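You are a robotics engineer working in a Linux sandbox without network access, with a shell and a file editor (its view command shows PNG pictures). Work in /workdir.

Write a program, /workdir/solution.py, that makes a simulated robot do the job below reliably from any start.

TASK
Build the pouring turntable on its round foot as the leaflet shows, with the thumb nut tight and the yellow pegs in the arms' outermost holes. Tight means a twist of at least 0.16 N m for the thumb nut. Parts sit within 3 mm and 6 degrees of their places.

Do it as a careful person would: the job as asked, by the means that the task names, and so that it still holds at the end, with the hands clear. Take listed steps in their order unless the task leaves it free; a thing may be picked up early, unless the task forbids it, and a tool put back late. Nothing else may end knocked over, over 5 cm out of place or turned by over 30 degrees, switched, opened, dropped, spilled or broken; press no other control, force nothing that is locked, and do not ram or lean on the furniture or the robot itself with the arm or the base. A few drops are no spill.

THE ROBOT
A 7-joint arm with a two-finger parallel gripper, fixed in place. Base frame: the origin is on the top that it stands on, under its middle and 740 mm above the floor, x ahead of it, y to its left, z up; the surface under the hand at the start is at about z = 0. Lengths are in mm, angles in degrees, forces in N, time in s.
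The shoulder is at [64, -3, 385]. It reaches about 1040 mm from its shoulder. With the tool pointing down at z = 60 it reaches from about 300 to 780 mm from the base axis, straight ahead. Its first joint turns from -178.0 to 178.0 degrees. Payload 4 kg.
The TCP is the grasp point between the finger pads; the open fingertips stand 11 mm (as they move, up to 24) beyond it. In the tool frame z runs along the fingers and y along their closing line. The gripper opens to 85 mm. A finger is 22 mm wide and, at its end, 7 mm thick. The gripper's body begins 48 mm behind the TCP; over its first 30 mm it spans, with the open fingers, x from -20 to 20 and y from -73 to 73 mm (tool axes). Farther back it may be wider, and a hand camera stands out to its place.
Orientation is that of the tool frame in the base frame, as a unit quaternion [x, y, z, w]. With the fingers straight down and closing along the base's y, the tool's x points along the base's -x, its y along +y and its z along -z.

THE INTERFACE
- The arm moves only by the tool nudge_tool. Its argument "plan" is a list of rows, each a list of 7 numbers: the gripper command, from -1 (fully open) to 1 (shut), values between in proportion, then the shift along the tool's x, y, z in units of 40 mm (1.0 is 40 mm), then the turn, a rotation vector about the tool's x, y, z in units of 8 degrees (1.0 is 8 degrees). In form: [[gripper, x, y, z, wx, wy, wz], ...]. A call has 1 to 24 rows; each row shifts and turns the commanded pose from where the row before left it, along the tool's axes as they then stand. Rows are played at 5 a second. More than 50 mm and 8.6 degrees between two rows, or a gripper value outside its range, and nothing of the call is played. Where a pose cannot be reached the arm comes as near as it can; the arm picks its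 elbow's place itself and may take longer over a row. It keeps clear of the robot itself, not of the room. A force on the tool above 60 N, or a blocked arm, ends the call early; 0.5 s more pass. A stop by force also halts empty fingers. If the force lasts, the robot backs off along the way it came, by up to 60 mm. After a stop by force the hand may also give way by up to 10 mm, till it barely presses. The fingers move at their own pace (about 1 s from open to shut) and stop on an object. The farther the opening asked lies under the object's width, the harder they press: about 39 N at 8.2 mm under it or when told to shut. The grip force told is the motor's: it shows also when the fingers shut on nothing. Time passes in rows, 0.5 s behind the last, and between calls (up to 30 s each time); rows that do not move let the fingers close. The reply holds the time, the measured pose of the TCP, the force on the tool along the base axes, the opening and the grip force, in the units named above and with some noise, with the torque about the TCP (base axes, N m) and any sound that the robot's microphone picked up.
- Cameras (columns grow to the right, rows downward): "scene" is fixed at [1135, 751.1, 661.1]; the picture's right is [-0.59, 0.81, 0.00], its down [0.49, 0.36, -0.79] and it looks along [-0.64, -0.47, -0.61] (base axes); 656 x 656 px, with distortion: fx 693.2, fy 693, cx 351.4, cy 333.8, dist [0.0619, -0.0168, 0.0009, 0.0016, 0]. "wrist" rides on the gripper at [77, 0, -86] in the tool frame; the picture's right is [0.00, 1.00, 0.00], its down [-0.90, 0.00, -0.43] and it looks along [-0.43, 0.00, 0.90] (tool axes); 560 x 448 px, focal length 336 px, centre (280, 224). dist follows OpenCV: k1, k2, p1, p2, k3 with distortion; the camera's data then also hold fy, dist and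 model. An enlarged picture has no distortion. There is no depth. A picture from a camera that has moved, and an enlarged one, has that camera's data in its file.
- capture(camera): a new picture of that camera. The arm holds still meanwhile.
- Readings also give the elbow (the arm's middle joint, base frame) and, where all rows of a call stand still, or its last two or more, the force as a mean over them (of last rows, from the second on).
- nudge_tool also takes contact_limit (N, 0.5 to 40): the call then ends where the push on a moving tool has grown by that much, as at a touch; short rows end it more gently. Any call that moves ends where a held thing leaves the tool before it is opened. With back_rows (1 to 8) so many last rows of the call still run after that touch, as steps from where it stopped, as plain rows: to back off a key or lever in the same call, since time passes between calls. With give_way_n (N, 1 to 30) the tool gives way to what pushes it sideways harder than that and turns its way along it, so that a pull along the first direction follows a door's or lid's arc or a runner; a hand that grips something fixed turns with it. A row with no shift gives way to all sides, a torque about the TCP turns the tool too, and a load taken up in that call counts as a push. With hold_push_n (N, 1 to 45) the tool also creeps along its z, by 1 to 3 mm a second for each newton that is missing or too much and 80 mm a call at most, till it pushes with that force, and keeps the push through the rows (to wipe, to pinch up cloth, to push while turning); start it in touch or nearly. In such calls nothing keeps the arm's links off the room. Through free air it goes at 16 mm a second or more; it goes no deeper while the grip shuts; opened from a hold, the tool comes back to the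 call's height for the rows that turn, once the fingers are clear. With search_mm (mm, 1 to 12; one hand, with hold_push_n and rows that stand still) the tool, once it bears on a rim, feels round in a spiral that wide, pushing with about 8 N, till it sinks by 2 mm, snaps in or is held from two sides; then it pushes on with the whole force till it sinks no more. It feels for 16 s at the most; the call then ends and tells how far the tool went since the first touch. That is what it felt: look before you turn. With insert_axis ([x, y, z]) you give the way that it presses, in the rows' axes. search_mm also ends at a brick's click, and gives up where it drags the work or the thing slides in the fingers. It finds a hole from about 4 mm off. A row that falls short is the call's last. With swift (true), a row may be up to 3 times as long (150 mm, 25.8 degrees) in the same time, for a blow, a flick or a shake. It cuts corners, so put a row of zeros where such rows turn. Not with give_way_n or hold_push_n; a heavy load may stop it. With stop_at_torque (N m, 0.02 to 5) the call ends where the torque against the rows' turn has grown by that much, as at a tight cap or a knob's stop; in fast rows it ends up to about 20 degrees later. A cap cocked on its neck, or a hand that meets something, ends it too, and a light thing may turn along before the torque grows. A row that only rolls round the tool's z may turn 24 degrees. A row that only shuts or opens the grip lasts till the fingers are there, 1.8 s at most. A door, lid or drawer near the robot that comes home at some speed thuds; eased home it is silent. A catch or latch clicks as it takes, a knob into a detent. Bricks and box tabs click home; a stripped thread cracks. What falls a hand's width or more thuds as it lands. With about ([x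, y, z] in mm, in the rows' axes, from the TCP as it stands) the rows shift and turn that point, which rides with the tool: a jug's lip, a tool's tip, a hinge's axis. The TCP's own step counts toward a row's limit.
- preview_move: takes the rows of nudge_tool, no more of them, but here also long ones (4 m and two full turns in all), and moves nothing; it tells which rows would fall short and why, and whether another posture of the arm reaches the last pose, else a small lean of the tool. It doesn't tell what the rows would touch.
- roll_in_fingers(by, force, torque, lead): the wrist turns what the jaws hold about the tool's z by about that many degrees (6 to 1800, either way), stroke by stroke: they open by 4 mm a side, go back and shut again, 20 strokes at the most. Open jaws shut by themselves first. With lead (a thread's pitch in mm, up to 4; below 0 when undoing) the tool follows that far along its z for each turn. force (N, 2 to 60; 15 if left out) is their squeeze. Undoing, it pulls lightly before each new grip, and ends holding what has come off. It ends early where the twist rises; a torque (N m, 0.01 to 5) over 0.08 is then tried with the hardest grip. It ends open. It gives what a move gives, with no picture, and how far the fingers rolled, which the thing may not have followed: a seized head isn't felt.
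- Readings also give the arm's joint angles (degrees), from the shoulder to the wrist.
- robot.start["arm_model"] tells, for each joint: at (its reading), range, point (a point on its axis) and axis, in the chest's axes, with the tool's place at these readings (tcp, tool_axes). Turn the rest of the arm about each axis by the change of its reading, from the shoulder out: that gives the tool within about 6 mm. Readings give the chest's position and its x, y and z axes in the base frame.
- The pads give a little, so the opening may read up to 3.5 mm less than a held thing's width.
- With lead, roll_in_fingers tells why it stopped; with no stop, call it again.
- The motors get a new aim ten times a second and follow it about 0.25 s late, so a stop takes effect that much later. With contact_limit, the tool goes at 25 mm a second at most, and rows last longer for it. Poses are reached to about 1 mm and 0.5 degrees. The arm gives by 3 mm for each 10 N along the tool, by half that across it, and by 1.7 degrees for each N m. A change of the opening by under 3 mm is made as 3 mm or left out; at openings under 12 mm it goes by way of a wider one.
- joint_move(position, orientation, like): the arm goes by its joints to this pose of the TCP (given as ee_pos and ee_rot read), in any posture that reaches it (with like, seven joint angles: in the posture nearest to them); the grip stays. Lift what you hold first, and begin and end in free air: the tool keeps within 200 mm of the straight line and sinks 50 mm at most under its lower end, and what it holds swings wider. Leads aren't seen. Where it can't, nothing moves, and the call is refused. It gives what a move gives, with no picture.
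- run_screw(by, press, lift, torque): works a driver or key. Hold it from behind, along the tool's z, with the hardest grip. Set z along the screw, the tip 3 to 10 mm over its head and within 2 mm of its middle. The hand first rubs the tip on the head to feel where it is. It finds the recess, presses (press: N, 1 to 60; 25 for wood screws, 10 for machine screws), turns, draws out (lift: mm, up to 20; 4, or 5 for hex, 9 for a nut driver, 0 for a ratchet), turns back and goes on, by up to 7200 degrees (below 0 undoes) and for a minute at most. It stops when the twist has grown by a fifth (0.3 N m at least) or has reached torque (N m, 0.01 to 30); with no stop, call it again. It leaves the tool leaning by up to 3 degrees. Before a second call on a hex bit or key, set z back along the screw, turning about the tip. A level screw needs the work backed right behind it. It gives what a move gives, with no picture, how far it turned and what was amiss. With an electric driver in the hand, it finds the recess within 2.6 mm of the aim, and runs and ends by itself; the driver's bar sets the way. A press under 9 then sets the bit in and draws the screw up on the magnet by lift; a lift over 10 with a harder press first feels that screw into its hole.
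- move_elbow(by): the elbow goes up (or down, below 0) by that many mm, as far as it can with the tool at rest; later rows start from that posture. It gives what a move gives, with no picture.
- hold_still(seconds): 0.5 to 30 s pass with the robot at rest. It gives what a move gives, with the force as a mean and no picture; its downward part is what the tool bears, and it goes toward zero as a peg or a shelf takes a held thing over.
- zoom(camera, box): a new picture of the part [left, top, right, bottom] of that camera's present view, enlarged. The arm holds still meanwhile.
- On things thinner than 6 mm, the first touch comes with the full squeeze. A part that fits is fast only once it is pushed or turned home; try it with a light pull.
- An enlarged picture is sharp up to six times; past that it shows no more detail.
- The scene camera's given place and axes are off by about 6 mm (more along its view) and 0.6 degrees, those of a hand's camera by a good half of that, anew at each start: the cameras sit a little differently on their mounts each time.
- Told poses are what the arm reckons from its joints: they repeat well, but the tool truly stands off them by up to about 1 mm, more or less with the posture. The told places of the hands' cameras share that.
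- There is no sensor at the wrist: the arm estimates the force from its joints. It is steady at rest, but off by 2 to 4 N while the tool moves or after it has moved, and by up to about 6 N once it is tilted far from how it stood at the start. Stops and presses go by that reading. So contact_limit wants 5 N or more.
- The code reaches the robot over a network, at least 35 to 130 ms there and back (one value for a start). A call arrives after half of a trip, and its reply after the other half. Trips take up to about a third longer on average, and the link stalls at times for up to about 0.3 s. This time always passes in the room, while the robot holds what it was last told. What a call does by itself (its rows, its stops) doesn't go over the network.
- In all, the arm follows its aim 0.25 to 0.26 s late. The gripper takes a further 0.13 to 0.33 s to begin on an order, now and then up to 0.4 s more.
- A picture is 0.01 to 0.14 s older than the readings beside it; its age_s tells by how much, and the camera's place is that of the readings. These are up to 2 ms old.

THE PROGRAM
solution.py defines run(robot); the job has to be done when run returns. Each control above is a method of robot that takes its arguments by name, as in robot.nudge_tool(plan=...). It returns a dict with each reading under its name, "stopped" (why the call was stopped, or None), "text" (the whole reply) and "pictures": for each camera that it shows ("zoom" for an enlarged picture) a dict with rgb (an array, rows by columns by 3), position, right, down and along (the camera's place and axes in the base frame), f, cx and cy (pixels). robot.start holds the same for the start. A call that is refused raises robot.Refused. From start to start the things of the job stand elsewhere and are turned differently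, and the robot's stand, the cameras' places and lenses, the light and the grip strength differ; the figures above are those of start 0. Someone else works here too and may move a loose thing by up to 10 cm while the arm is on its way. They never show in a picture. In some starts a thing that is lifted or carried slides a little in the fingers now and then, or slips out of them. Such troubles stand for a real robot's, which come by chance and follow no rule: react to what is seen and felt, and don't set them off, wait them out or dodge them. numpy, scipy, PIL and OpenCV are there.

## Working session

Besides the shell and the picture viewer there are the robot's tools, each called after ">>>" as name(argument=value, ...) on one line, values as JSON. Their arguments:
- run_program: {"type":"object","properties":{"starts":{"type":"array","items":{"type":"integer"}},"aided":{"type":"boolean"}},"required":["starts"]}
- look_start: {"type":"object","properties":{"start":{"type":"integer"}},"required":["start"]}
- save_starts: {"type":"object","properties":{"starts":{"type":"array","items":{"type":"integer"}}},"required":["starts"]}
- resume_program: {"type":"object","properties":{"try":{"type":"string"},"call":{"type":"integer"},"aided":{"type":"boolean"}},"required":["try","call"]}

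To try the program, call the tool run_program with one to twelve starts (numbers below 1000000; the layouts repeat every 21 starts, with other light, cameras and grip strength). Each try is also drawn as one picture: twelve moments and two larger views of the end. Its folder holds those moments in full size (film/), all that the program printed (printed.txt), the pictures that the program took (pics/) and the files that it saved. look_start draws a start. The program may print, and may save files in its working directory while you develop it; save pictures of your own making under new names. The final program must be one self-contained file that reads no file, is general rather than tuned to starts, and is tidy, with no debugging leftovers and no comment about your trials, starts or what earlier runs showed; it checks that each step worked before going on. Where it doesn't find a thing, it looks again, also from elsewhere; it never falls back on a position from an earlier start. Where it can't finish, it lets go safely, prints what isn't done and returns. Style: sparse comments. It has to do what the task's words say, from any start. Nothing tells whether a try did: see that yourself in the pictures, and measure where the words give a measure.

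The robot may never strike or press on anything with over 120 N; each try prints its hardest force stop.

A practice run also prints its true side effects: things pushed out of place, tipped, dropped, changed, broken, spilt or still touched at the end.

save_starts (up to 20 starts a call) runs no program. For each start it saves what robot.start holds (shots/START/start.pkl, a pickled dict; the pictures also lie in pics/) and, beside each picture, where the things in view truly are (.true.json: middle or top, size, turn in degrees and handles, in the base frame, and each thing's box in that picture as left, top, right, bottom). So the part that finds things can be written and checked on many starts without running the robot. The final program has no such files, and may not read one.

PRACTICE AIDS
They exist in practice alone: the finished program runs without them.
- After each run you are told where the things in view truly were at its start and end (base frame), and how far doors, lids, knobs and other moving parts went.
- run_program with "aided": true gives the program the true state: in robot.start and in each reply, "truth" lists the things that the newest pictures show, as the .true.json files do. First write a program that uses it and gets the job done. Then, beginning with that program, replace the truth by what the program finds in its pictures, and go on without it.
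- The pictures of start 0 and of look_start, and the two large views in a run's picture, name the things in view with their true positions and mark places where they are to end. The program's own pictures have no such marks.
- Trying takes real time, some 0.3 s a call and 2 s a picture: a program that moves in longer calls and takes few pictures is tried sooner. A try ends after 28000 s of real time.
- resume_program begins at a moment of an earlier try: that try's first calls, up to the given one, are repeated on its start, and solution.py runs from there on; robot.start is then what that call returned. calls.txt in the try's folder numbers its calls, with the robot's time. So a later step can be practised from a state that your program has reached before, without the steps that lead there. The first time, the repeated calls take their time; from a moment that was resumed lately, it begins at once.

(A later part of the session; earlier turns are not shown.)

View /workdir/dev/m.png

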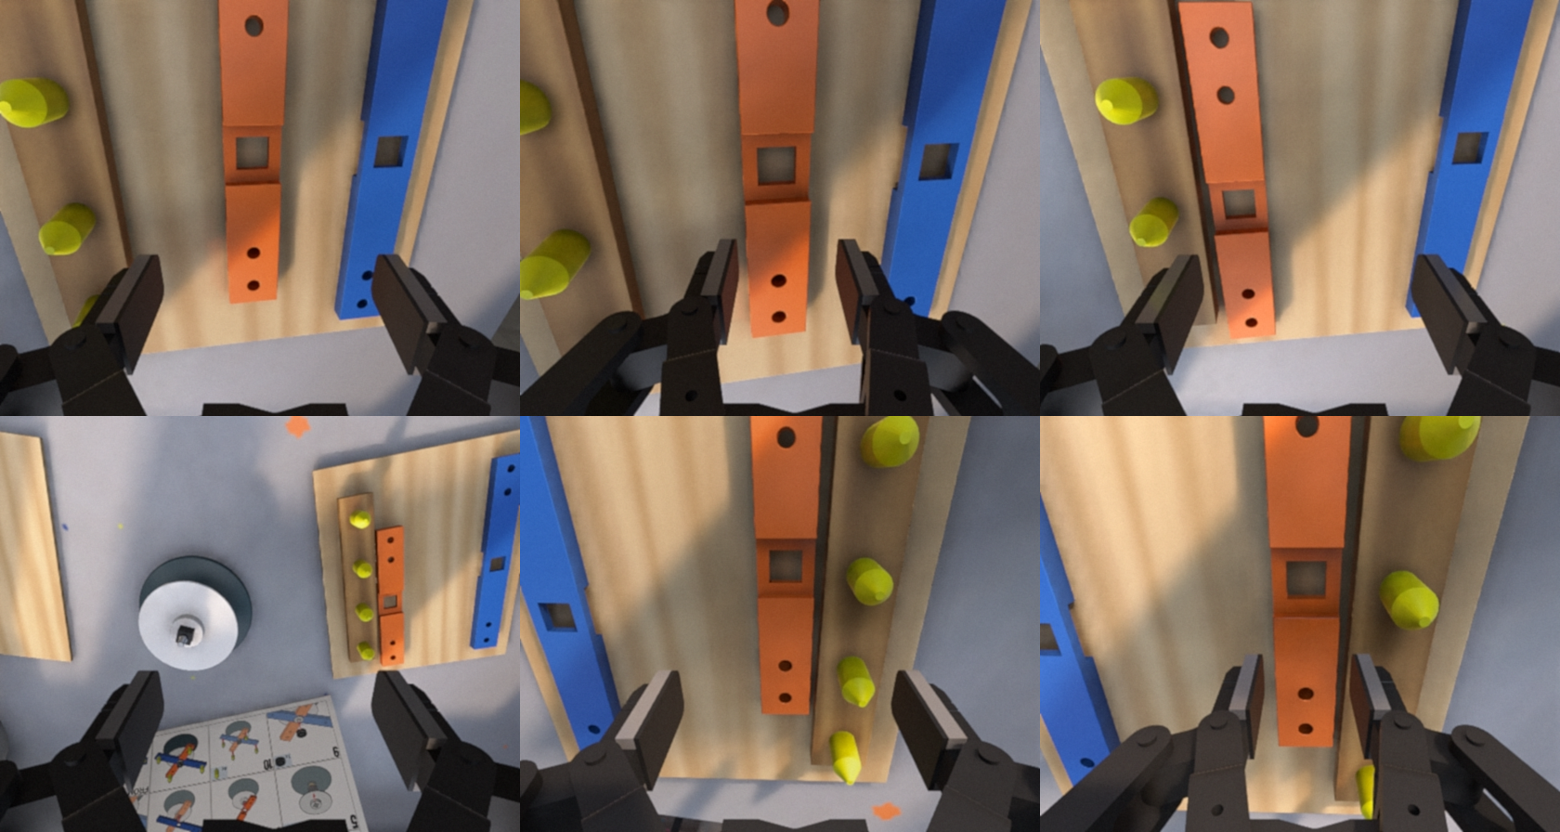

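```bash
cd /workdir; wc -l dev/a_vision.py dev/b_hand.py dev/c_job.py dev/z_debug.py; cat dev/mk.sh; cat dev/a_vision.py
```

```text
  615 dev/a_vision.py
  193 dev/b_hand.py
  884 dev/c_job.py
   88 dev/z_debug.py
 1780 total
cd /workdir; cat dev/a_vision.py dev/b_hand.py dev/c_job.py > solution.py; [ "$1" = final ] || cat dev/z_debug.py >> solution.py; python3 -m py_compile solution.py; date
"""Builds the pouring turntable on its foot.

Parts are found by matching their outlines in the wrist camera's pictures. Each
one is measured again in the fingers, set in place by touch, and checked.
Lengths are in mm and angles in degrees. A part's frame lies in the middle of
its top, with z up.
"""
from contextlib import suppress
from dataclasses import dataclass, replace
from functools import cache
from itertools import product
from typing import Callable

import cv2
import numpy as np
from scipy.optimize import least_squares
from scipy.spatial.transform import Rotation

inv = np.linalg.inv
norm = np.linalg.norm

STEEP = 18.0                # a grip that leans more is no good for fitting a part
FIXED = (0, 0, 0)


# ---------------------------------------------------------------- geometry

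def rot(vector):
    return Rotation.from_rotvec(vector, degrees=True).as_matrix()


def rotvec(R):
    return Rotation.from_matrix(R).as_rotvec(degrees=True)


def pose(p=(0, 0, 0), R=None):
    T = np.eye(4)
    T[:3, 3] = p
    if R is not None:
        T[:3, :3] = R
    return T


def upright(p, yaw=0.0):
    return pose(p, rot([0, 0, yaw]))


def shifted(T, by):
    return pose(T[:3, 3] + by, T[:3, :3])


def raised(T, by):
    return shifted(T, [0, 0, by])


def turned_about(T, angle):
    """The motion that turns things about the upright line through T."""
    return upright(T[:3, 3], angle) @ pose(-T[:3, 3])


def apply(T, points):
    return np.asarray(points, float) @ T[:3, :3].T + T[:3, 3]


def heading(yaw):
    return np.array([np.cos(np.radians(yaw)), np.sin(np.radians(yaw)), 0.0])


def bearing(vector):
    return np.degrees(np.arctan2(vector[1], vector[0]))


def yaw_of(T):
    return bearing(T[:, 0])


def tilt_of(T):
    return np.degrees(np.arccos(np.clip(T[2, 2], -1, 1)))


def lean_of(tool):
    return 180 - tilt_of(tool)


def levelled(T):
    """The pose with its tilt taken out the shortest way."""
    return pose(T[:3, 3], rot(tilt_of(T) * heading(bearing(T[:, 2]) - 90)) @ T[:3, :3])


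def nearest(angle, to, period):
    """The angle, give or take whole periods, that lies nearest to another."""
    return to + (angle - to + period / 2) % period - period / 2


def pointing(yaw, lean=0.0, toward=0.0):
    """Tool axes: fingers down, camera on the side `yaw`, tips leaning `toward`."""
    return rot(lean * heading(toward - 90)) @ rot([0, 0, yaw]) @ np.diag([1.0, -1, -1])


def fingertip(opening):
    """How far the fingertips stand beyond the TCP."""
    return float(np.interp(opening, [0, 12, 24, 36.5, 50.4, 68, 85.2],
                           [24.1, 24.4, 24.2, 23.2, 21.0, 16.9, 10.8]))


def standoff(tool, by):
    """A pose on the way in: above the tool, or behind it if it leans far."""
    return raised(tool, by) if lean_of(tool) < STEEP else tool @ pose([0, 0, -by])


def gap(a, b):
    """Level distance between two poses."""
    return norm(a[:2, 3] - b[:2, 3])


# ---------------------------------------------------------------- outlines
# An outline maps the camera's place, in the part's frame, to points and tangents.

def ring(radius, z=0.0, x=0.0, y=0.0, side=0):
    """A level circle; side 1 keeps the half that faces the camera, -1 the other."""
    def outline(eye):
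        a = np.linspace(0, 2 * np.pi, int(np.clip(radius * 8, 40, 160)), endpoint=False)
        out = np.stack([np.cos(a), np.sin(a), 0 * a], 1)
        out = out[side * (out @ (eye - [x, y, 0])) >= 0]
        return out * radius + [x, y, z], np.cross([0, 0, 1], out)
    return outline


def cone(tip, base, height):
    """What shows of a cone's base circle, with the lines where its side turns out of sight."""
    points, tangents = ring(base, -height)(np.zeros(3))

    def outline(eye):
        limit = (tip - (base - tip) / height * eye[2]) / max(norm(eye[:2]), 1e-6)
        if limit < -0.99:
            return points, tangents
        shows = points @ heading(bearing(eye)) > limit * base
        lines = flanks(base, 0, -height, tip)(eye)
        return np.vstack([points[shows], lines[0]]), np.vstack([tangents[shows], lines[1]])
    return outline


def segments(ends, spacing):
    points, tangents = [], []
    for a, b in np.asarray(ends, float):
        n = max(int(norm(b - a) / spacing), 4)
        points.append(a + (b - a) * np.linspace(0.07, 0.93, n)[:, None])
        tangents.append(np.tile((b - a) / norm(b - a), (n, 1)))
    return np.vstack(points), np.vstack(tangents)


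def box(half_x, half_y, z=0.0, x=0.0, y=0.0):
    corners = np.array([[1, 1, 0], [-1, 1, 0], [-1, -1, 0], [1, -1, 0]]) * [half_x, half_y, 0]
    corners = corners + [x, y, z]
    return lines(np.stack([corners, np.roll(corners, 1, 0)], 1), (half_x + half_y) / 30)


def flanks(radius, top, bottom, tip=None):
    """The two lines where an upright cylinder or cone turns out of sight."""
    tip = tip or radius

    def outline(eye):
        limit = (tip + (radius - tip) * (top - eye[2]) / (top - bottom)) / max(norm(eye[:2]), 1e-6)
        sides = [heading(bearing(eye) + s * np.degrees(np.arccos(np.clip(limit, -1, 1)))) for s in (1, -1)]
        return segments([[tip * s + [0, 0, top], radius * s + [0, 0, bottom]] for s in sides], 0.8)
    return outline


def lines(ends, spacing=0.8):
    edges = segments(ends, spacing)
    return lambda eye: edges


def square_exit(half, top, bottom):
    """As much of a square hole's lower edge as shows through it."""
    points, tangents = box(half, half, bottom)(None)

    def outline(eye):
        at_top = points + (eye - points) * (top - bottom) / (eye[2] - bottom)
        shows = abs(at_top[:, :2]).max(1) < half - 0.7
        return points[shows], tangents[shows]
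    return outline


class Solid:
    """A part's outline from any side. It is made of drums (radius, top, bottom, and a
    cone's tip) and blocks (half x, half y, top, bottom, x); blocks only hide the marks."""

    def __init__(self, drums=(), blocks=(), marks=()):
        self.drums = [(radius, top, bottom, *(tip or [radius])) for radius, top, bottom, *tip in drums]
        self.blocks = blocks
        self.marks = list(marks)
        for radius, top, bottom, tip in self.drums:
            self.marks += [ring(tip, top), ring(radius, bottom), flanks(radius, top, bottom, tip)]
        self.points = np.vstack([mark(np.array([0, 500, 0]))[0] for mark in self.marks])
        self.size = norm(self.points, axis=1).max()
        self.steps = np.geomspace(0.6, min(2 * self.size, 70), 36)

    def __call__(self, eye):
        points, tangents = (np.vstack(v) for v in zip(*(mark(eye) for mark in self.marks)))
        rays = (eye - points) / norm(eye - points, axis=1, keepdims=True)
        x, y, z = points.T[..., None] + rays.T[..., None] * self.steps
        hidden = np.zeros(x.shape, bool)
        for radius, top, bottom, tip in self.drums:
            across = tip + (radius - tip) * (top - z) / (top - bottom) - 0.15
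            hidden |= (z < top) & (z > bottom) & (x * x + y * y < across ** 2)
        for half_x, half_y, top, bottom, middle in self.blocks:
            hidden |= (z < top) & (z > bottom) & (abs(x - middle) < half_x - 0.1) & (abs(y) < half_y - 0.1)
        shows = ~hidden.any(1)
        return points[shows], tangents[shows]


def ramp(value, low, high):
    return np.clip((value - low) / (high - low), 0, 1)


# Colour tests take log(R/G), log(B/G) and the brightness against the picture's.
def brass(r, b, light):
    return ramp(light + 0.25 * ramp(r - b, 0.4, 0.8), 0.3, 0.55) * (0.75 + 0.25 * ramp(r - b, 0.05, 0.3))


def pale(r, b, light):
    return ramp(abs(r - b), 0.6, 0.35) * ramp(light, 0.3, 0.55)


def black(r, b, light):
    return ramp(abs(r - b), 0.7, 0.4) * (0.4 + 0.6 * ramp(light, 1.0, 0.65))


def teal(r, b, light):
    return (0.4 + 0.6 * ramp(b - r, 0.0, 0.15)) * ramp(light, 1.1, 0.85)


def orange(r, b, light):
    return ramp(r, 0.2, 0.33)


def blue(r, b, light):
    return ramp(b - r, 0.3, 0.5)


def any_colour(r, b, light):
    return np.ones_like(r)


def yellow(r, b, light):
    return ramp(-b - 3 * np.maximum(r, 0), 0.25, 0.6)


@dataclass(frozen=True, eq=False)
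class Shape:
    name: str
    height: float
    radius: float           # of the piece that a close picture has to show
    colour: Callable
    face: Callable          # points that bear the colour
    outlines: tuple         # level ones, for finding
    edges: tuple = ()       # for measuring, if they differ
    symmetry: float = 0     # 0 if round
    width: float = 0        # between the fingers
    grip: float = 0         # fingertips below the top
    solid: Solid = None     # for a part that does not stand upright
    waist: float = 0        # how far below its top such a part is pinched
    rests: tuple = (0,)     # tilts at which it rests on a flat top


def bored_disc(name, radius, height, colour, grip, rests=(0, 90)):
    top = (ring(5.3), ring(radius - 0.5))
    solid = Solid([(radius - 0.3, -0.2, 0.2 - height)], marks=[ring(5.3), ring(5.3, -height)])
    return Shape(name, height, radius, colour, ring(radius / 2 + 2.5), top,
                 top + (ring(radius, 0.5 - height, side=1),), width=2 * radius, grip=grip,
                 solid=solid, waist=height / 2, rests=rests)


def arm(name, half, colour, notched, peg_holes):
    """An arm with a notch in its face at height `notched`."""
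    flat = -12 - notched
    ends = [(half / 2 - 8.2, 16, x) for x in (half / 2 + 8.2, -half / 2 - 8.2)]
    plain = (box(9.35, 9.35, flat), box(half, 16, flat))
    broken = (box(9.35, 9.35, -6), *(box(half_x, half_y, notched, x) for half_x, half_y, x in ends))
    holes = [tuple(ring(4.2, z, side * x) for x in peg_holes for side in (1, -1)) for z in (0, -12)]
    outlines, hole_top = (plain, 0) if notched else (broken, -6)
    blocks = [(half_x, half_y, 0, -12, x) for half_x, half_y, x in ends] + [(17, 16, hole_top, hole_top - 6, 0)]
    return Shape(name, 12, half + 4, colour, box(half / 2, 10), outlines,
                 outlines + (square_exit(9.35, hole_top, hole_top - 6),) + holes[0], symmetry=180, width=32, grip=10,
                 solid=Solid(blocks=blocks, marks=plain + broken + holes[0] + holes[1]), waist=6,
                 rests=(0, 90, 180, 270))


SPACER = bored_disc("brass spacer", 12, 12, brass, grip=10)
BEARING = bored_disc("thrust bearing", 18, 11, pale, grip=9)
WASHER = bored_disc("steel washer", 15, 3, pale, grip=2.2, rests=(0,))
NUT = Shape("thumb nut", 14, 15, black, ring(11), (ring(4.35), ring(14.6)), width=30, grip=11,
            solid=Solid([(14.6, 0, -11.1), (8.6, -11.1, -14)], marks=[ring(4.35), ring(4.95, -14)]),
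            waist=5.5, rests=(0, 90, 180))
HUB = Shape("hub", 37, 26, black, ring(7), (ring(5.3), box(8, 8), ring(20, -27.5, side=-1)),
            (ring(5.3), box(8, 8), ring(19.5, -27, side=1), ring(20, -36.5, side=1), flanks(20, -28, -36)),
            symmetry=90, width=18, grip=20,
            solid=Solid([(19.8, -27.2, -36.8)], [(8.8, 8.8, -0.4, -27.2, 0)],
                        [ring(5.3), ring(5.3, -37), box(8.6, 8.6, -0.4),
                         lines([[(x, y, -1), (x, y, -27)] for x, y in product((8.8, -8.8), repeat=2)])]),
            waist=13, rests=(0, 112))
GUARD = Shape("drip guard", 14, 26, pale, ring(16), (box(9.3, 9.3), ring(19.5)),
              (box(9.3, 9.3), square_exit(9.3, 0, -14), ring(62, -11.4, side=-1)),
              symmetry=90, width=40, grip=9.5,
              solid=Solid([(19.7, 0, -11.4), (62, -11.4, -14)], marks=[box(9.3, 9.3), box(9.3, 9.3, -14)]),
              waist=5)
SHORT = arm("short arm", 100.4, orange, 0, (62, 87))
LONG = arm("long arm", 126, blue, -12, (87.3, 112.3))
PEG = Shape("peg", 44, 26, yellow, ring(5, -11), (ring(9, -11, side=-1), ring(9, -33, side=1)),
            (cone(2, 9, 11), ring(9, -33, side=1), ring(2), flanks(9, -11, -33)), width=18, grip=29,
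            solid=Solid([(9, 0, -11, 2), (9, -11, -33), (4, -33, -44)]), waist=22, rests=(0, 90))

FOOT = Shape("foot", 104, 85, teal, ring(50, -90), (ring(80, -95),))
CROSS = Shape("crossed arms", 12, 130, blue, box(70, 12),
              (box(126, 16), box(16, 42, y=58.4), box(16, 42, y=-58.4)), symmetry=180)
SPINDLE_RINGS = (ring(2.98), ring(3.975, -1.3, side=-1), ring(4.97, -12.9, side=1))
SPINDLE = Shape("spindle", 104, 13, any_colour, ring(2), SPINDLE_RINGS, SPINDLE_RINGS + (flanks(3.975, -2, -11),))
SHANK = Shape("hub's top", 37, 16, black, ring(7), (box(8.1, 8.1), box(9, 9, -1.2)), symmetry=90)
HOLE = Shape("peg hole", 12, 9, any_colour, ring(2), (ring(4.2),))
RAILS = Shape("rails", 8, 26, any_colour, ring(2), (box(20, 14),), symmetry=180)


def whole(shape):
    return replace(shape, edges=(shape.solid,))


def middle_of(shape, T):
    return apply(T, [0, 0, -shape.height / 2])


def lowest_of(shape, T):
    return apply(T, shape.solid.points)[:, 2].min()


def attitudes(shape, step, yaw=0.0):
    """Ways in which a fallen part may be turned, about its middle; an arm lies along `yaw`."""
    if shape.symmetry == 180:
        turns = [rot([0, 0, yaw + turn]) @ rot(tilt * heading(toward)) @ rot([rest, 0, 0])
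                 for turn, rest, tilt in product(range(-12, 13, 4), shape.rests, range(0, 41, 10))
                 for toward in range(0, 360, 90 if tilt else 360)]
    else:
        step = step / 2 if shape.solid.size > 50 else step
        turns = [rot([0, 0, toward]) @ rot([0, tilt, 0]) @ rot([0, 0, spin])
                 for tilt in np.arange(0, max(*shape.rests, 45) + step / 2 + 1, step)
                 for toward in np.arange(0, 360, min(step, 20) / max(np.sin(np.radians(tilt)), 0.01))
                 for spin in range(0, shape.symmetry or 1, 30)]
    return [pose(R=R) @ pose([0, 0, shape.height / 2]) for R in turns]


# ---------------------------------------------------------------- pictures

MOUNT = pose([77, 0, -86], rot([0, -25.5, 0]) @ rot([0, 0, 90]))


def told_camera(picture):
    axes = np.array([picture["right"], picture["down"], picture["along"]], float).T
    return pose(picture["position"], rot(rotvec(axes)))


@dataclass
class Match:
    pose: np.ndarray
    score: float
    shares: tuple = ()      # of each outline that was seen


def ranked(matches):
    return sorted(matches, key=lambda match: -match.score)


def best_of(matches):
    return ranked(matches)[0]


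def correlate(image, points, values, margin):
    """The mean of values times image over points, for each shift of the points."""
    stamp = np.zeros((2 * margin + 1,) * 2, np.float32)
    col, row = np.round(points[:, :2] + margin).astype(int).T
    np.add.at(stamp, (row, col), values / max(len(points), 1))
    return cv2.matchTemplate(image, stamp, cv2.TM_CCORR)


def agreement(field, points, tangents, margin):
    doubled = 2 * np.arctan2(tangents[:, 1], tangents[:, 0])
    return correlate(field[0], points, np.cos(doubled), margin) + correlate(field[1], points, np.sin(doubled), margin)


class View:
    """A picture from the wrist camera, with the poses of the tool and the camera."""

    def __init__(self, picture, tool, mount_error, opening):
        self.tool = tool
        self.camera = tool @ MOUNT @ mount_error
        self.f = picture["f"]
        self.centre = np.array([picture["cx"], picture["cy"]]) - 0.5
        self.rgb = picture["rgb"].astype(np.float32)
        self.size = np.array(self.rgb.shape[1::-1])
        self.tones = cv2.GaussianBlur(np.sqrt(self.rgb + 20), (0, 0), 0.9)
        slopes = [cv2.Sobel(self.tones, cv2.CV_32F, *d, scale=1 / 8) for d in ((1, 0), (0, 1))]
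        slope = np.sqrt(sum((s ** 2).sum(2) for s in slopes))
        self.noise = max(float(np.median(slope[slope > 1e-4])), 0.008) if slope.max() > 1e-4 else 1.0
        self.light = float(np.percentile(self.rgb.mean(2), 70)) + 6
        self.clear = self._clear_of_fingers(opening)

    def _clear_of_fingers(self, opening):
        mask = np.ones(self.rgb.shape[:2], np.float32)
        tip, half = fingertip(opening), opening / 2
        for side in (1, -1):
            corners = [[x, side * y, z] for z, reach, out in ((tip, 11, 8), (tip - 40, 18, 45), (-60, 20, 60))
                       for x in (reach, -reach) for y in (half - 1, half + out)]
            hull = cv2.convexHull(self.project(apply(self.tool, corners)).astype(np.int32))
            cv2.fillConvexPoly(mask, hull, 0)
        return mask

    def project(self, points):
        v = (np.asarray(points) - self.camera[:3, 3]) @ self.camera[:3, :3]
        return self.centre + self.f * v[..., :2] / np.maximum(v[..., 2:], 1)

    def at_height(self, T, z):
        """The pose at height z that shows at the same place as T."""
        ray = T[:3, 3] - self.camera[:3, 3]
        return shifted(T, ray * (z - T[2, 3]) / ray[2])

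    def pixel_size(self, point):
        return norm(point - self.camera[:3, 3]) / self.f

    @staticmethod
    def sample(image, pixels):
        pixels = pixels.astype(np.float32)
        return cv2.remap(image, pixels[..., 0], pixels[..., 1], cv2.INTER_LINEAR)

    def flatten(self, image, T, z, half, step):
        """The picture redrawn on the plane at height z of frame T."""
        K = np.array([[self.f, 0, self.centre[0]], [0, self.f, self.centre[1]], [0, 0, 1]])
        grid = np.array([[step, 0, -half * step], [0, step, -half * step], [0, 0, z], [0, 0, 1]])
        H = K @ (inv(self.camera) @ T)[:3] @ grid
        return cv2.warpPerspective(image, H, (2 * half + 1,) * 2,
                                   flags=cv2.INTER_LINEAR | cv2.WARP_INVERSE_MAP)

    def _edge_field(self, T, z, half, step):
        """Edge directions on a plane, as doubled angles, of length 1 at clear edges."""
        zoom = step / self.pixel_size(T[:3, 3])
        tones = cv2.GaussianBlur(self.tones, (0, 0), zoom / 2) if zoom > 1.5 else self.tones
        flat = self.flatten(tones, T, z, half, step)
        seen = cv2.erode(self.flatten(self.clear, T, z, half, step), np.ones((5, 5))) > 0.99
        gx, gy = (cv2.Sobel(flat, cv2.CV_32F, *d, scale=1 / 8) for d in ((1, 0), (0, 1)))
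        xx, yy, xy = ((a * b).sum(2) for a, b in ((gx, gx), (gy, gy), (gx, gy)))
        floor = (3 * np.sqrt(np.median((xx + yy)[seen])) + 0.01) ** 2 if seen.any() else 1
        weight = seen / (xx + yy + floor)
        return [(c * weight).astype(np.float32) for c in (yy - xx, -2 * xy)]

    def _tint(self, colour, T, z, half, step):
        rgb = cv2.GaussianBlur(self.flatten(self.rgb, T, z, half, step), (0, 0), 1) + 6
        return colour(np.log(rgb[..., 0] / rgb[..., 1]), np.log(rgb[..., 2] / rgb[..., 1]),
                      rgb.mean(2) / self.light).astype(np.float32)

    def scan(self, shape, T, reach, turn=180, count=1):
        """The best places for a shape within `reach` and `turn` of T, in T's plane."""
        eye = apply(inv(T), self.camera[:3, 3])
        outlines = [o(eye) for o in shape.outlines]
        face = shape.face(eye)[0]
        extent = max(norm(p[:, :2], axis=1).max() for p, _ in outlines)
        step = max(0.8 * self.pixel_size(T[:3, 3]), extent / 90, extent * reach / 15000, reach / 330, 0.15)
        margin, inner = int(extent / step) + 2, int(reach / step) + 1
        half = margin + inner
        fields = {z: self._edge_field(T, z, half, step) for z in {round(p[0, 2], 1) for p, _ in outlines}}
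        tint = self._tint(shape.colour, T, face[0, 2], half, step)
        yaws = [0.0]
        if shape.symmetry:
            span = min(turn, shape.symmetry / 2)
            lever = 12 if shape.symmetry == 90 else extent
            yaws = np.linspace(-span, span, 2 * int(span / np.degrees(2 * step / lever)) + 3)
        best = np.full((2 * inner + 1,) * 2, -1, np.float32)
        best_yaw = np.zeros_like(best)
        for yaw in yaws:
            R = rot([0, 0, yaw])
            score = 1.0
            for outline in shape.outlines:
                points, tangents = (v @ R.T for v in outline(R.T @ eye))
                field = fields[round(points[0, 2], 1)]
                score = score * np.maximum(agreement(field, points / step, tangents, margin), 0.05)
            score = score ** (1 / len(outlines)) * correlate(tint, face @ R.T / step, 1.0, margin)
            best_yaw[score > best] = yaw
            best = np.maximum(best, score)
        matches = []
        for _ in range(count):
            row, col = np.unravel_index(best.argmax(), best.shape)
            place = upright([(col - inner) * step, (row - inner) * step, 0], best_yaw[row, col])
            matches.append(Match(T @ place, float(best[row, col])))
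            cv2.circle(best, (int(col), int(row)), int(max(shape.width, 20) / step), -1, -1)
        return matches

    def scan_tipped(self, shape, poses, reach):
        """Each of the poses, which show at about the same place, shifted to where it suits best."""
        camera, drawings = self.camera[:3, 3], []
        plane = pose(middle_of(shape, poses[0]))
        for T in poses:
            points, tangents = shape.solid(apply(inv(T), camera))
            a, b = (camera - plane[:3, 3] + rays * (plane[2, 3] - camera[2]) / np.minimum(rays[:, 2:], -1)
                    for rays in (apply(T, points) - camera, apply(T, points + 0.05 * tangents) - camera))
            near = abs(a).max(1) < 160
            drawings.append((a[near], (b - a)[near]))
        extent = max(abs(points).max(initial=1) for points, _ in drawings)
        step = max(0.8 * self.pixel_size(plane[:3, 3]), min(extent / 30, 2), 0.8)
        margin, inner = int(extent / step) + 2, int(reach / step) + 1
        field = [cv2.GaussianBlur(c, (0, 0), 0.6) for c in self._edge_field(plane, 0, margin + inner, step)]
        tint = self._tint(shape.colour, plane, 0, margin + inner, step)
        matches = []
        for T, (points, tangents) in zip(poses, drawings):
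            doubled = np.exp(2j * np.arctan2(tangents[:, 1], tangents[:, 0]))
            lengthwise = (doubled * doubled.sum().conj()).real > 0
            score = np.minimum(1.6 * correlate(tint, 0.7 * points / step, 1.0, margin), 1)
            for some in (lengthwise, ~lengthwise):
                score *= np.sqrt(np.maximum(agreement(field, points[some] / step, tangents[some], margin), 0.02))
            row, col = np.unravel_index(score.argmax(), score.shape)
            scale = step * (camera[2] - middle_of(shape, T)[2]) / (camera[2] - plane[2, 3])
            matches.append(Match(shifted(T, [(col - inner) * scale, (row - inner) * scale, 0]), float(score[row, col])))
        return matches

    def _edges(self, points, tangents, reach):
        """For each model point: the edge across its outline, the normal there, and if one was found."""
        pixels = self.project(points)
        along = self.project(points + 0.05 * tangents) - pixels
        along /= norm(along, axis=1, keepdims=True) + 1e-9
        normals = along[:, ::-1] * [1, -1]
        steps = np.arange(-reach - 1, reach + 1.01, 0.5)
        lines = pixels[:, None] + normals[:, None] * steps[:, None]
        profile = sum(self.sample(self.tones, lines + s * along[:, None]) for s in (-1.5, 0, 1.5)) / 3
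        slope = norm(profile[:, 2:] - profile[:, :-2], axis=2)
        left, mid, right = slope[:, :-2], slope[:, 1:-1], slope[:, 2:]
        offsets = steps[2:-2]
        peaks = (mid >= left) & (mid > right) & (mid > 2.2 * self.noise)
        k = (peaks * np.sqrt(mid) * np.exp(-(offsets / reach) ** 2)).argmax(1)
        i = np.arange(len(k))
        bend = np.minimum(left[i, k] - 2 * mid[i, k] + right[i, k], -1e-9)
        offset = offsets[k] + np.clip(0.25 * (left[i, k] - right[i, k]) / bend, -0.25, 0.25)
        visible = self.sample(self.clear, pixels[:, None])[:, 0] > 0.5
        visible &= ((pixels > reach + 4) & (pixels < self.size - reach - 5)).all(1)
        return pixels + normals * offset[:, None], normals, visible, visible & peaks[i, k]

    def _sight(self, shape, T, reach):
        """The misses, in pixels, of a shape at poses near T; which of its points show,
        which have an edge, and how many each outline has."""
        eye = apply(inv(T), self.camera[:3, 3])
        outlines = [o(eye) for o in shape.edges or shape.outlines]
        points, tangents = (np.vstack(v) for v in zip(*outlines))
        edges, normals, visible, found = self._edges(apply(T, points), tangents @ T[:3, :3].T, reach)
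        return (lambda T: ((self.project(apply(T, points)) - edges) * normals).sum(1),
                visible, found, [len(p) for p, _ in outlines])

    def fit(self, shape, T, shift, turn, prior=None, reach=1.5, axes=None, others=()):
        """Draws a shape from T onto the edges, here and in other views. `shift` and `turn`
        tell how far, along and about `axes`, it is likely to lie from the prior pose."""
        prior = T if prior is None else prior
        axes = np.eye(3) if axes is None else axes
        sigma = np.maximum(np.r_[shift, turn], 1e-4)
        size = self.pixel_size(T[:3, 3])

        def placed(x):
            return pose(prior[:3, 3] + axes @ x[:3], rot(axes @ x[3:]) @ prior[:3, :3])

        def misses(x):
            return np.concatenate([miss(placed(x)) for miss in sights])

        x = np.r_[axes.T @ (T[:3, 3] - prior[:3, 3]), axes.T @ rotvec(T[:3, :3] @ prior[:3, :3].T)]
        for span in (reach, reach, 0.7, 0.4, 0.25, 0.25):
            span = round(max(span / size, 2.5))
            sights, *more = zip(*(view._sight(shape, placed(x), span) for view in (self, *others)))
            visible, found, counts = map(np.concatenate, more)
            for _ in range(4):
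                miss = misses(x)
                J = np.stack([(misses(x + d) - miss) / 0.01 for d in np.eye(6) * 0.01], 1)
                weight = found * 0.5 / (1 + (miss / max(span / 4, 0.7)) ** 2) ** 2
                x = x - np.linalg.solve(J.T @ (J * weight[:, None]) + np.diag(sigma ** -2),
                                        J.T @ (weight * miss) + x / sigma ** 2)
        hit = found & (abs(misses(x)) < 0.7 + 0.14 / size)
        cuts = np.cumsum(counts)[:-1]
        shares = tuple(h.sum() / v.sum() if v.sum() > 0.15 * len(v) + 3 else np.nan
                       for h, v in zip(np.split(hit, cuts), np.split(visible, cuts)))
        score = 0.0 if visible.sum() < 30 or np.isnan(shares).all() else float(np.nanmean(shares))
        return Match(placed(x), score, shares)


def scan_pair(views, shape, poses, reach):
    """Each of the poses, shifted to where two views agree that it suits best."""
    eyes = [view.camera[:3, 3] for view in views]
    matches = []
    for pair in zip(*(view.scan_tipped(shape, poses, reach) for view in views)):
        rays = np.array([middle_of(shape, pair[0].pose) - eyes[0], eyes[1] - middle_of(shape, pair[1].pose)])
        lengths = np.linalg.lstsq(rays.T, eyes[1] - eyes[0], rcond=None)[0]
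        miss = norm(lengths @ rays - eyes[1] + eyes[0])
        matches.append(Match(shifted(pair[0].pose, (lengths[0] - 1) * rays[0]),
                             (pair[0].score + pair[1].score) / 2 / (1 + (miss / 4) ** 2)))
    return matches


def locate_fallen(views, shape, guess, reach):
    """A part's pose, however it lies, from two views."""
    middle = middle_of(shape, guess)
    starts = []
    for match in ranked(scan_pair(views, shape, [shifted(T, middle) for T in attitudes(shape, 15, yaw_of(guess))], reach)):
        if len(starts) < 8 and all(match.pose[:3, 2] @ T[:3, 2] < 0.96 or gap(match.pose, T) > 8 for T in starts):
            starts.append(match.pose)
    fits = []
    by = 3 if shape.solid.size > 50 else 6
    for T in starts:
        middle = pose(middle_of(shape, T))
        near = best_of(scan_pair(views, shape, [middle @ pose(R=rot([x, y, 0])) @ inv(middle) @ T
                                                for x, y in product((0, -by, by), repeat=2)], 4))
        match = near
        for _ in range(2):
            match = views[0].fit(whole(shape), match.pose, (5, 5, 5), (8, 8, 8), reach=1.2, others=views[1:])
        fits.append(Match(match.pose, match.score * min(near.score / 0.3, 1), match.shares))
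    return best_of(fits)
```

```bash
cd /workdir; cat dev/b_hand.py
```

```text
# ---------------------------------------------------------------- the hand

class Trouble(Exception):
    """A step that could not be done."""


class Missing(Trouble):
    """A part that was looked for in vain."""


def slab_points(*layers):
    """Points that fill two mirrored slabs; a layer gives z and the limits of x and of y."""
    def spaced(low, high):
        return np.linspace(low, high, int(np.max(np.abs(np.subtract(high, low))) / 8) + 2)

    sections = np.vstack([spaced(a, b) for a, b in zip(layers, layers[1:])])
    return np.array([(x, side * y, z) for z, x0, x1, y0, y1 in sections
                     for x, y, side in product(spaced(x0, x1), spaced(y0, y1), (1, -1))])


FOLDED = 255.0              # the wrist comes no nearer to the shoulder
# The gripper's body, the wrist and the camera, in the tool frame.
BODY = np.vstack([slab_points((-48, -20, 20, 4, 72), (-62, -20, 20, 4, 72), (-78, -38, 38, 4, 60),
                              (-100, -45, 45, 4, 45), (-150, -45, 45, 4, 45)),
                  slab_points((-75, 55, 100, 4, 45), (-105, 55, 100, 4, 45))])


@cache
def finger_points(opening):
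    tip, half = fingertip(opening), opening / 2
    return slab_points(*[(tip - back, -wide, wide, half, half + thick) for back, wide, thick
                         in ((0, 11, 8), (12, 11, 9), (24, 11, 14), (36, 13, 24), (tip + 36, 18, 55 - half / 1.5))])


def hand_points(opening):
    return np.vstack([finger_points(opening), BODY])


class Hand:
    """Moves the tool to poses in the base frame and takes its pictures."""

    def __init__(self, robot):
        self.robot = robot
        self.command = -1.0
        self.mount_error = np.eye(4)
        self.offsets = []
        self.read(robot.start)
        self.aim = self.pose
        self.lens = robot.start["pictures"]["wrist"]
        model = robot.start["arm_model"]
        shoulder, elbow, wrist = (np.array(model["point"][i]) for i in (1, 3, 5))
        self.shoulder = np.r_[model["point"][0][:2], shoulder[2]] + robot.start["chest position"]
        self.upper_arm, self.forearm = norm(elbow - shoulder), norm(wrist - elbow)
        self.length = norm(model["tcp"] - wrist)

    def read(self, reply):
        """Takes in a reply; tells why the move fell short, if it did."""
        self.reply = reply
        self.pose = pose(reply["ee_pos"], Rotation.from_quat(reply["ee_rot"]).as_matrix())
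        self.opening = reply["gripper_width"]
        self.joints = reply["joint angles"]
        return reply["stopped"] or ("out of reach" if "out of reach" in reply["text"] else None)

    def outward(self, point):
        return bearing(point[:3] - self.shoulder)

    def wrist(self, T):
        return apply(T, [0, 0, -self.length]) - self.shoulder

    def reaches(self, T):
        return norm(self.wrist(T)) < self.upper_arm + self.forearm - 16

    def within_reach(self, T):
        while not self.reaches(T):
            T = shifted(T, -5 * self.wrist(T) / norm(self.wrist(T)))
        return T

    def bend(self, T):
        """The wrist's bend in the arm's plane. Where it passes zero, the wrist flips over."""
        wrist = self.wrist(T)
        span = norm(wrist)
        cosine = (self.forearm ** 2 + span ** 2 - self.upper_arm ** 2) / (2 * self.forearm * span)
        forearm = np.arcsin(np.clip(cosine, -1, 1)) + np.arcsin(wrist[2] / span)
        return np.degrees(forearm - np.arctan2(T[:3, 2] @ heading(bearing(wrist)), -T[2, 2]))

    def can_take(self, T):
        """Whether the arm reaches a pose with its wrist unflipped and the hand's body clear of low things."""
        aside = np.degrees(np.arcsin(T[:3, 2] @ heading(self.outward(T[:, 3]) + 90)))
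        return (self.reaches(T) and norm(self.wrist(T)) > FOLDED and 5 - abs(aside) / 2 < self.bend(T) < 105
                and apply(T, BODY)[:, 2].min() > 25)

    def comfortable(self, tip, yaw, beyond=0.0):
        """The pose, leaning no more than it must, whose point `beyond` the TCP is at `tip`."""
        out = self.outward(tip)
        near = self.reaches(pose(tip + [0, 0, beyond], pointing(yaw)))
        toward = nearest(yaw, out + 180, 180) if near else out
        for lean in np.arange(0, 18 if near else 50, 0.5):
            T = pose(tip, pointing(yaw, lean, toward)) @ pose([0, 0, -beyond])
            if self.reaches(T) and self.bend(T) > 9:
                break
        return T

    def path(self, start, goal, twist, step):
        """Poses up to the goal, and the wrist's twist there; it turns away from its stop."""
        yaws = [nearest(yaw_of(T), self.outward(T[:, 3]) + by, 360) for T, by in ((start, twist), (goal, 0))]
        leans = [rot([0, 0, -yaw]) @ T[:3, :3] for yaw, T in zip(yaws, (start, goal))]
        swing, way = rotvec(leans[1] @ leans[0].T), goal[:3, 3] - start[:3, 3]
        if abs(nearest(yaws[1] - yaws[0], 0, 360)) < 5:
            yaws[1] = nearest(yaws[1], yaws[0], 360)
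        count = int(max(norm(way) / step, (abs(yaws[1] - yaws[0]) + norm(swing)) / 8)) + 1
        poses = [pose(start[:3, 3] + t * way,
                      rot([0, 0, yaws[0] + t * (yaws[1] - yaws[0])]) @ rot(t * swing) @ leans[0])
                 for t in np.linspace(0, 1, count + 1)[1:]]
        return poses, yaws[1] - self.outward(goal[:, 3])

    def play(self, poses, **options):
        """Runs through the poses; tells why it stopped, if it did."""
        for first in range(0, len(poses), 24):
            chain = [self.aim] + poses[first:first + 24]
            steps = [inv(a) @ b for a, b in zip(chain, chain[1:])]
            plan = [[self.command, *map(float, s[:3, 3] / 40), *map(float, rotvec(s[:3, :3]) / 8)]
                    for s in steps]
            stopped = self.read(self.robot.nudge_tool(plan=plan, **options))
            self.aim = chain[-1]
            if stopped:
                self.aim = self.pose
                if "row's line" in stopped:
                    way = chain[-1][:3, 3] - chain[0][:3, 3]
                    row = min(chain, key=lambda T: norm(T[:3, 3] - self.pose[:3, 3]))
                    self.aim = shifted(row, way * (way @ (self.pose - row)[:3, 3]) / max(way @ way, 1e-6))
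                return stopped
        return None

    def feel(self, *goals, step=40.0, settle=0, **options):
        """Moves through the goals; tells why it stopped, if it did."""
        poses, twist = [self.aim], self.joints[6]
        for goal in goals:
            more, twist = self.path(poses[-1], goal, twist, step)
            poses += more
        return self.play(poses[1:] + poses[-1:] * settle, **options)

    def move(self, *goals, **options):
        stopped = self.feel(*goals, **options)
        if stopped:
            raise Trouble(f"the hand did not get there ({stopped})")
        if options.get("settle"):
            self.trim()

    def trim(self):
        """Takes up the difference between where the resting tool is and where it was sent."""
        error = self.pose[:3, 3] - self.aim[:3, 3]
        twist = rotvec(self.pose[:3, :3] @ self.aim[:3, :3].T)
        self.aim = pose(self.aim[:3, 3] + 0.7 * error, rot(0.5 * twist) @ self.aim[:3, :3])

    def flipped(self):
        return abs(self.joints[2]) > 60 or abs(self.joints[4]) > 100 or self.joints[5] < -5

    def unflip(self):
        """Brings the wrist back to its usual side, in free air."""
        out = self.outward(self.aim[:, 3])
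        place = self.shoulder * [1, 1, 0] + 330 * heading(out) + [0, 0, 260]
        self.feel(pose(place, pointing(yaw_of(self.aim))))
        with suppress(self.robot.Refused):
            self.read(self.robot.joint_move(position=[float(v) for v in place],
                                            orientation=Rotation.from_matrix(pointing(out)).as_quat().tolist(),
                                            like=[float(out), 15.0, 0.0, 115.0, 0.0, 45.0, 0.0]))
        self.aim = self.pose

    def set_opening(self, opening):
        self.command = float(np.clip(1 - opening / 42.5, -1, 1))

    def grip(self, opening):
        self.set_opening(opening)
        self.play([self.aim])

    def look(self, point=None, radius=0.0):
        """A picture, enlarged to `radius` round a point if one is given."""
        if point is None:
            picture = self.robot.capture(camera="wrist")["pictures"]["wrist"]
        else:
            size = np.array(self.lens["rgb"].shape[1::-1])
            v = apply(inv(self.pose @ MOUNT @ self.mount_error), point)
            depth = max(v[2], 20)
            middle = [self.lens["cx"], self.lens["cy"]] + self.lens["f"] * v[:2] / depth
            half = size / 2 * np.clip(self.lens["f"] * radius / depth / (size[1] / 2), 1 / 6, 0.9)
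            middle = np.clip(middle, half, size - half)
            corners = [int(round(c)) for c in np.r_[middle - half, middle + half]]
            picture = self.robot.zoom(camera="wrist", box=corners)["pictures"]["zoom"]
        tool = told_camera(picture) @ inv(MOUNT)
        self.offsets.append(self.pose[:3, 3] - tool[:3, 3])
        return View(picture, shifted(tool, np.median(self.offsets, axis=0)), self.mount_error, self.opening)
```

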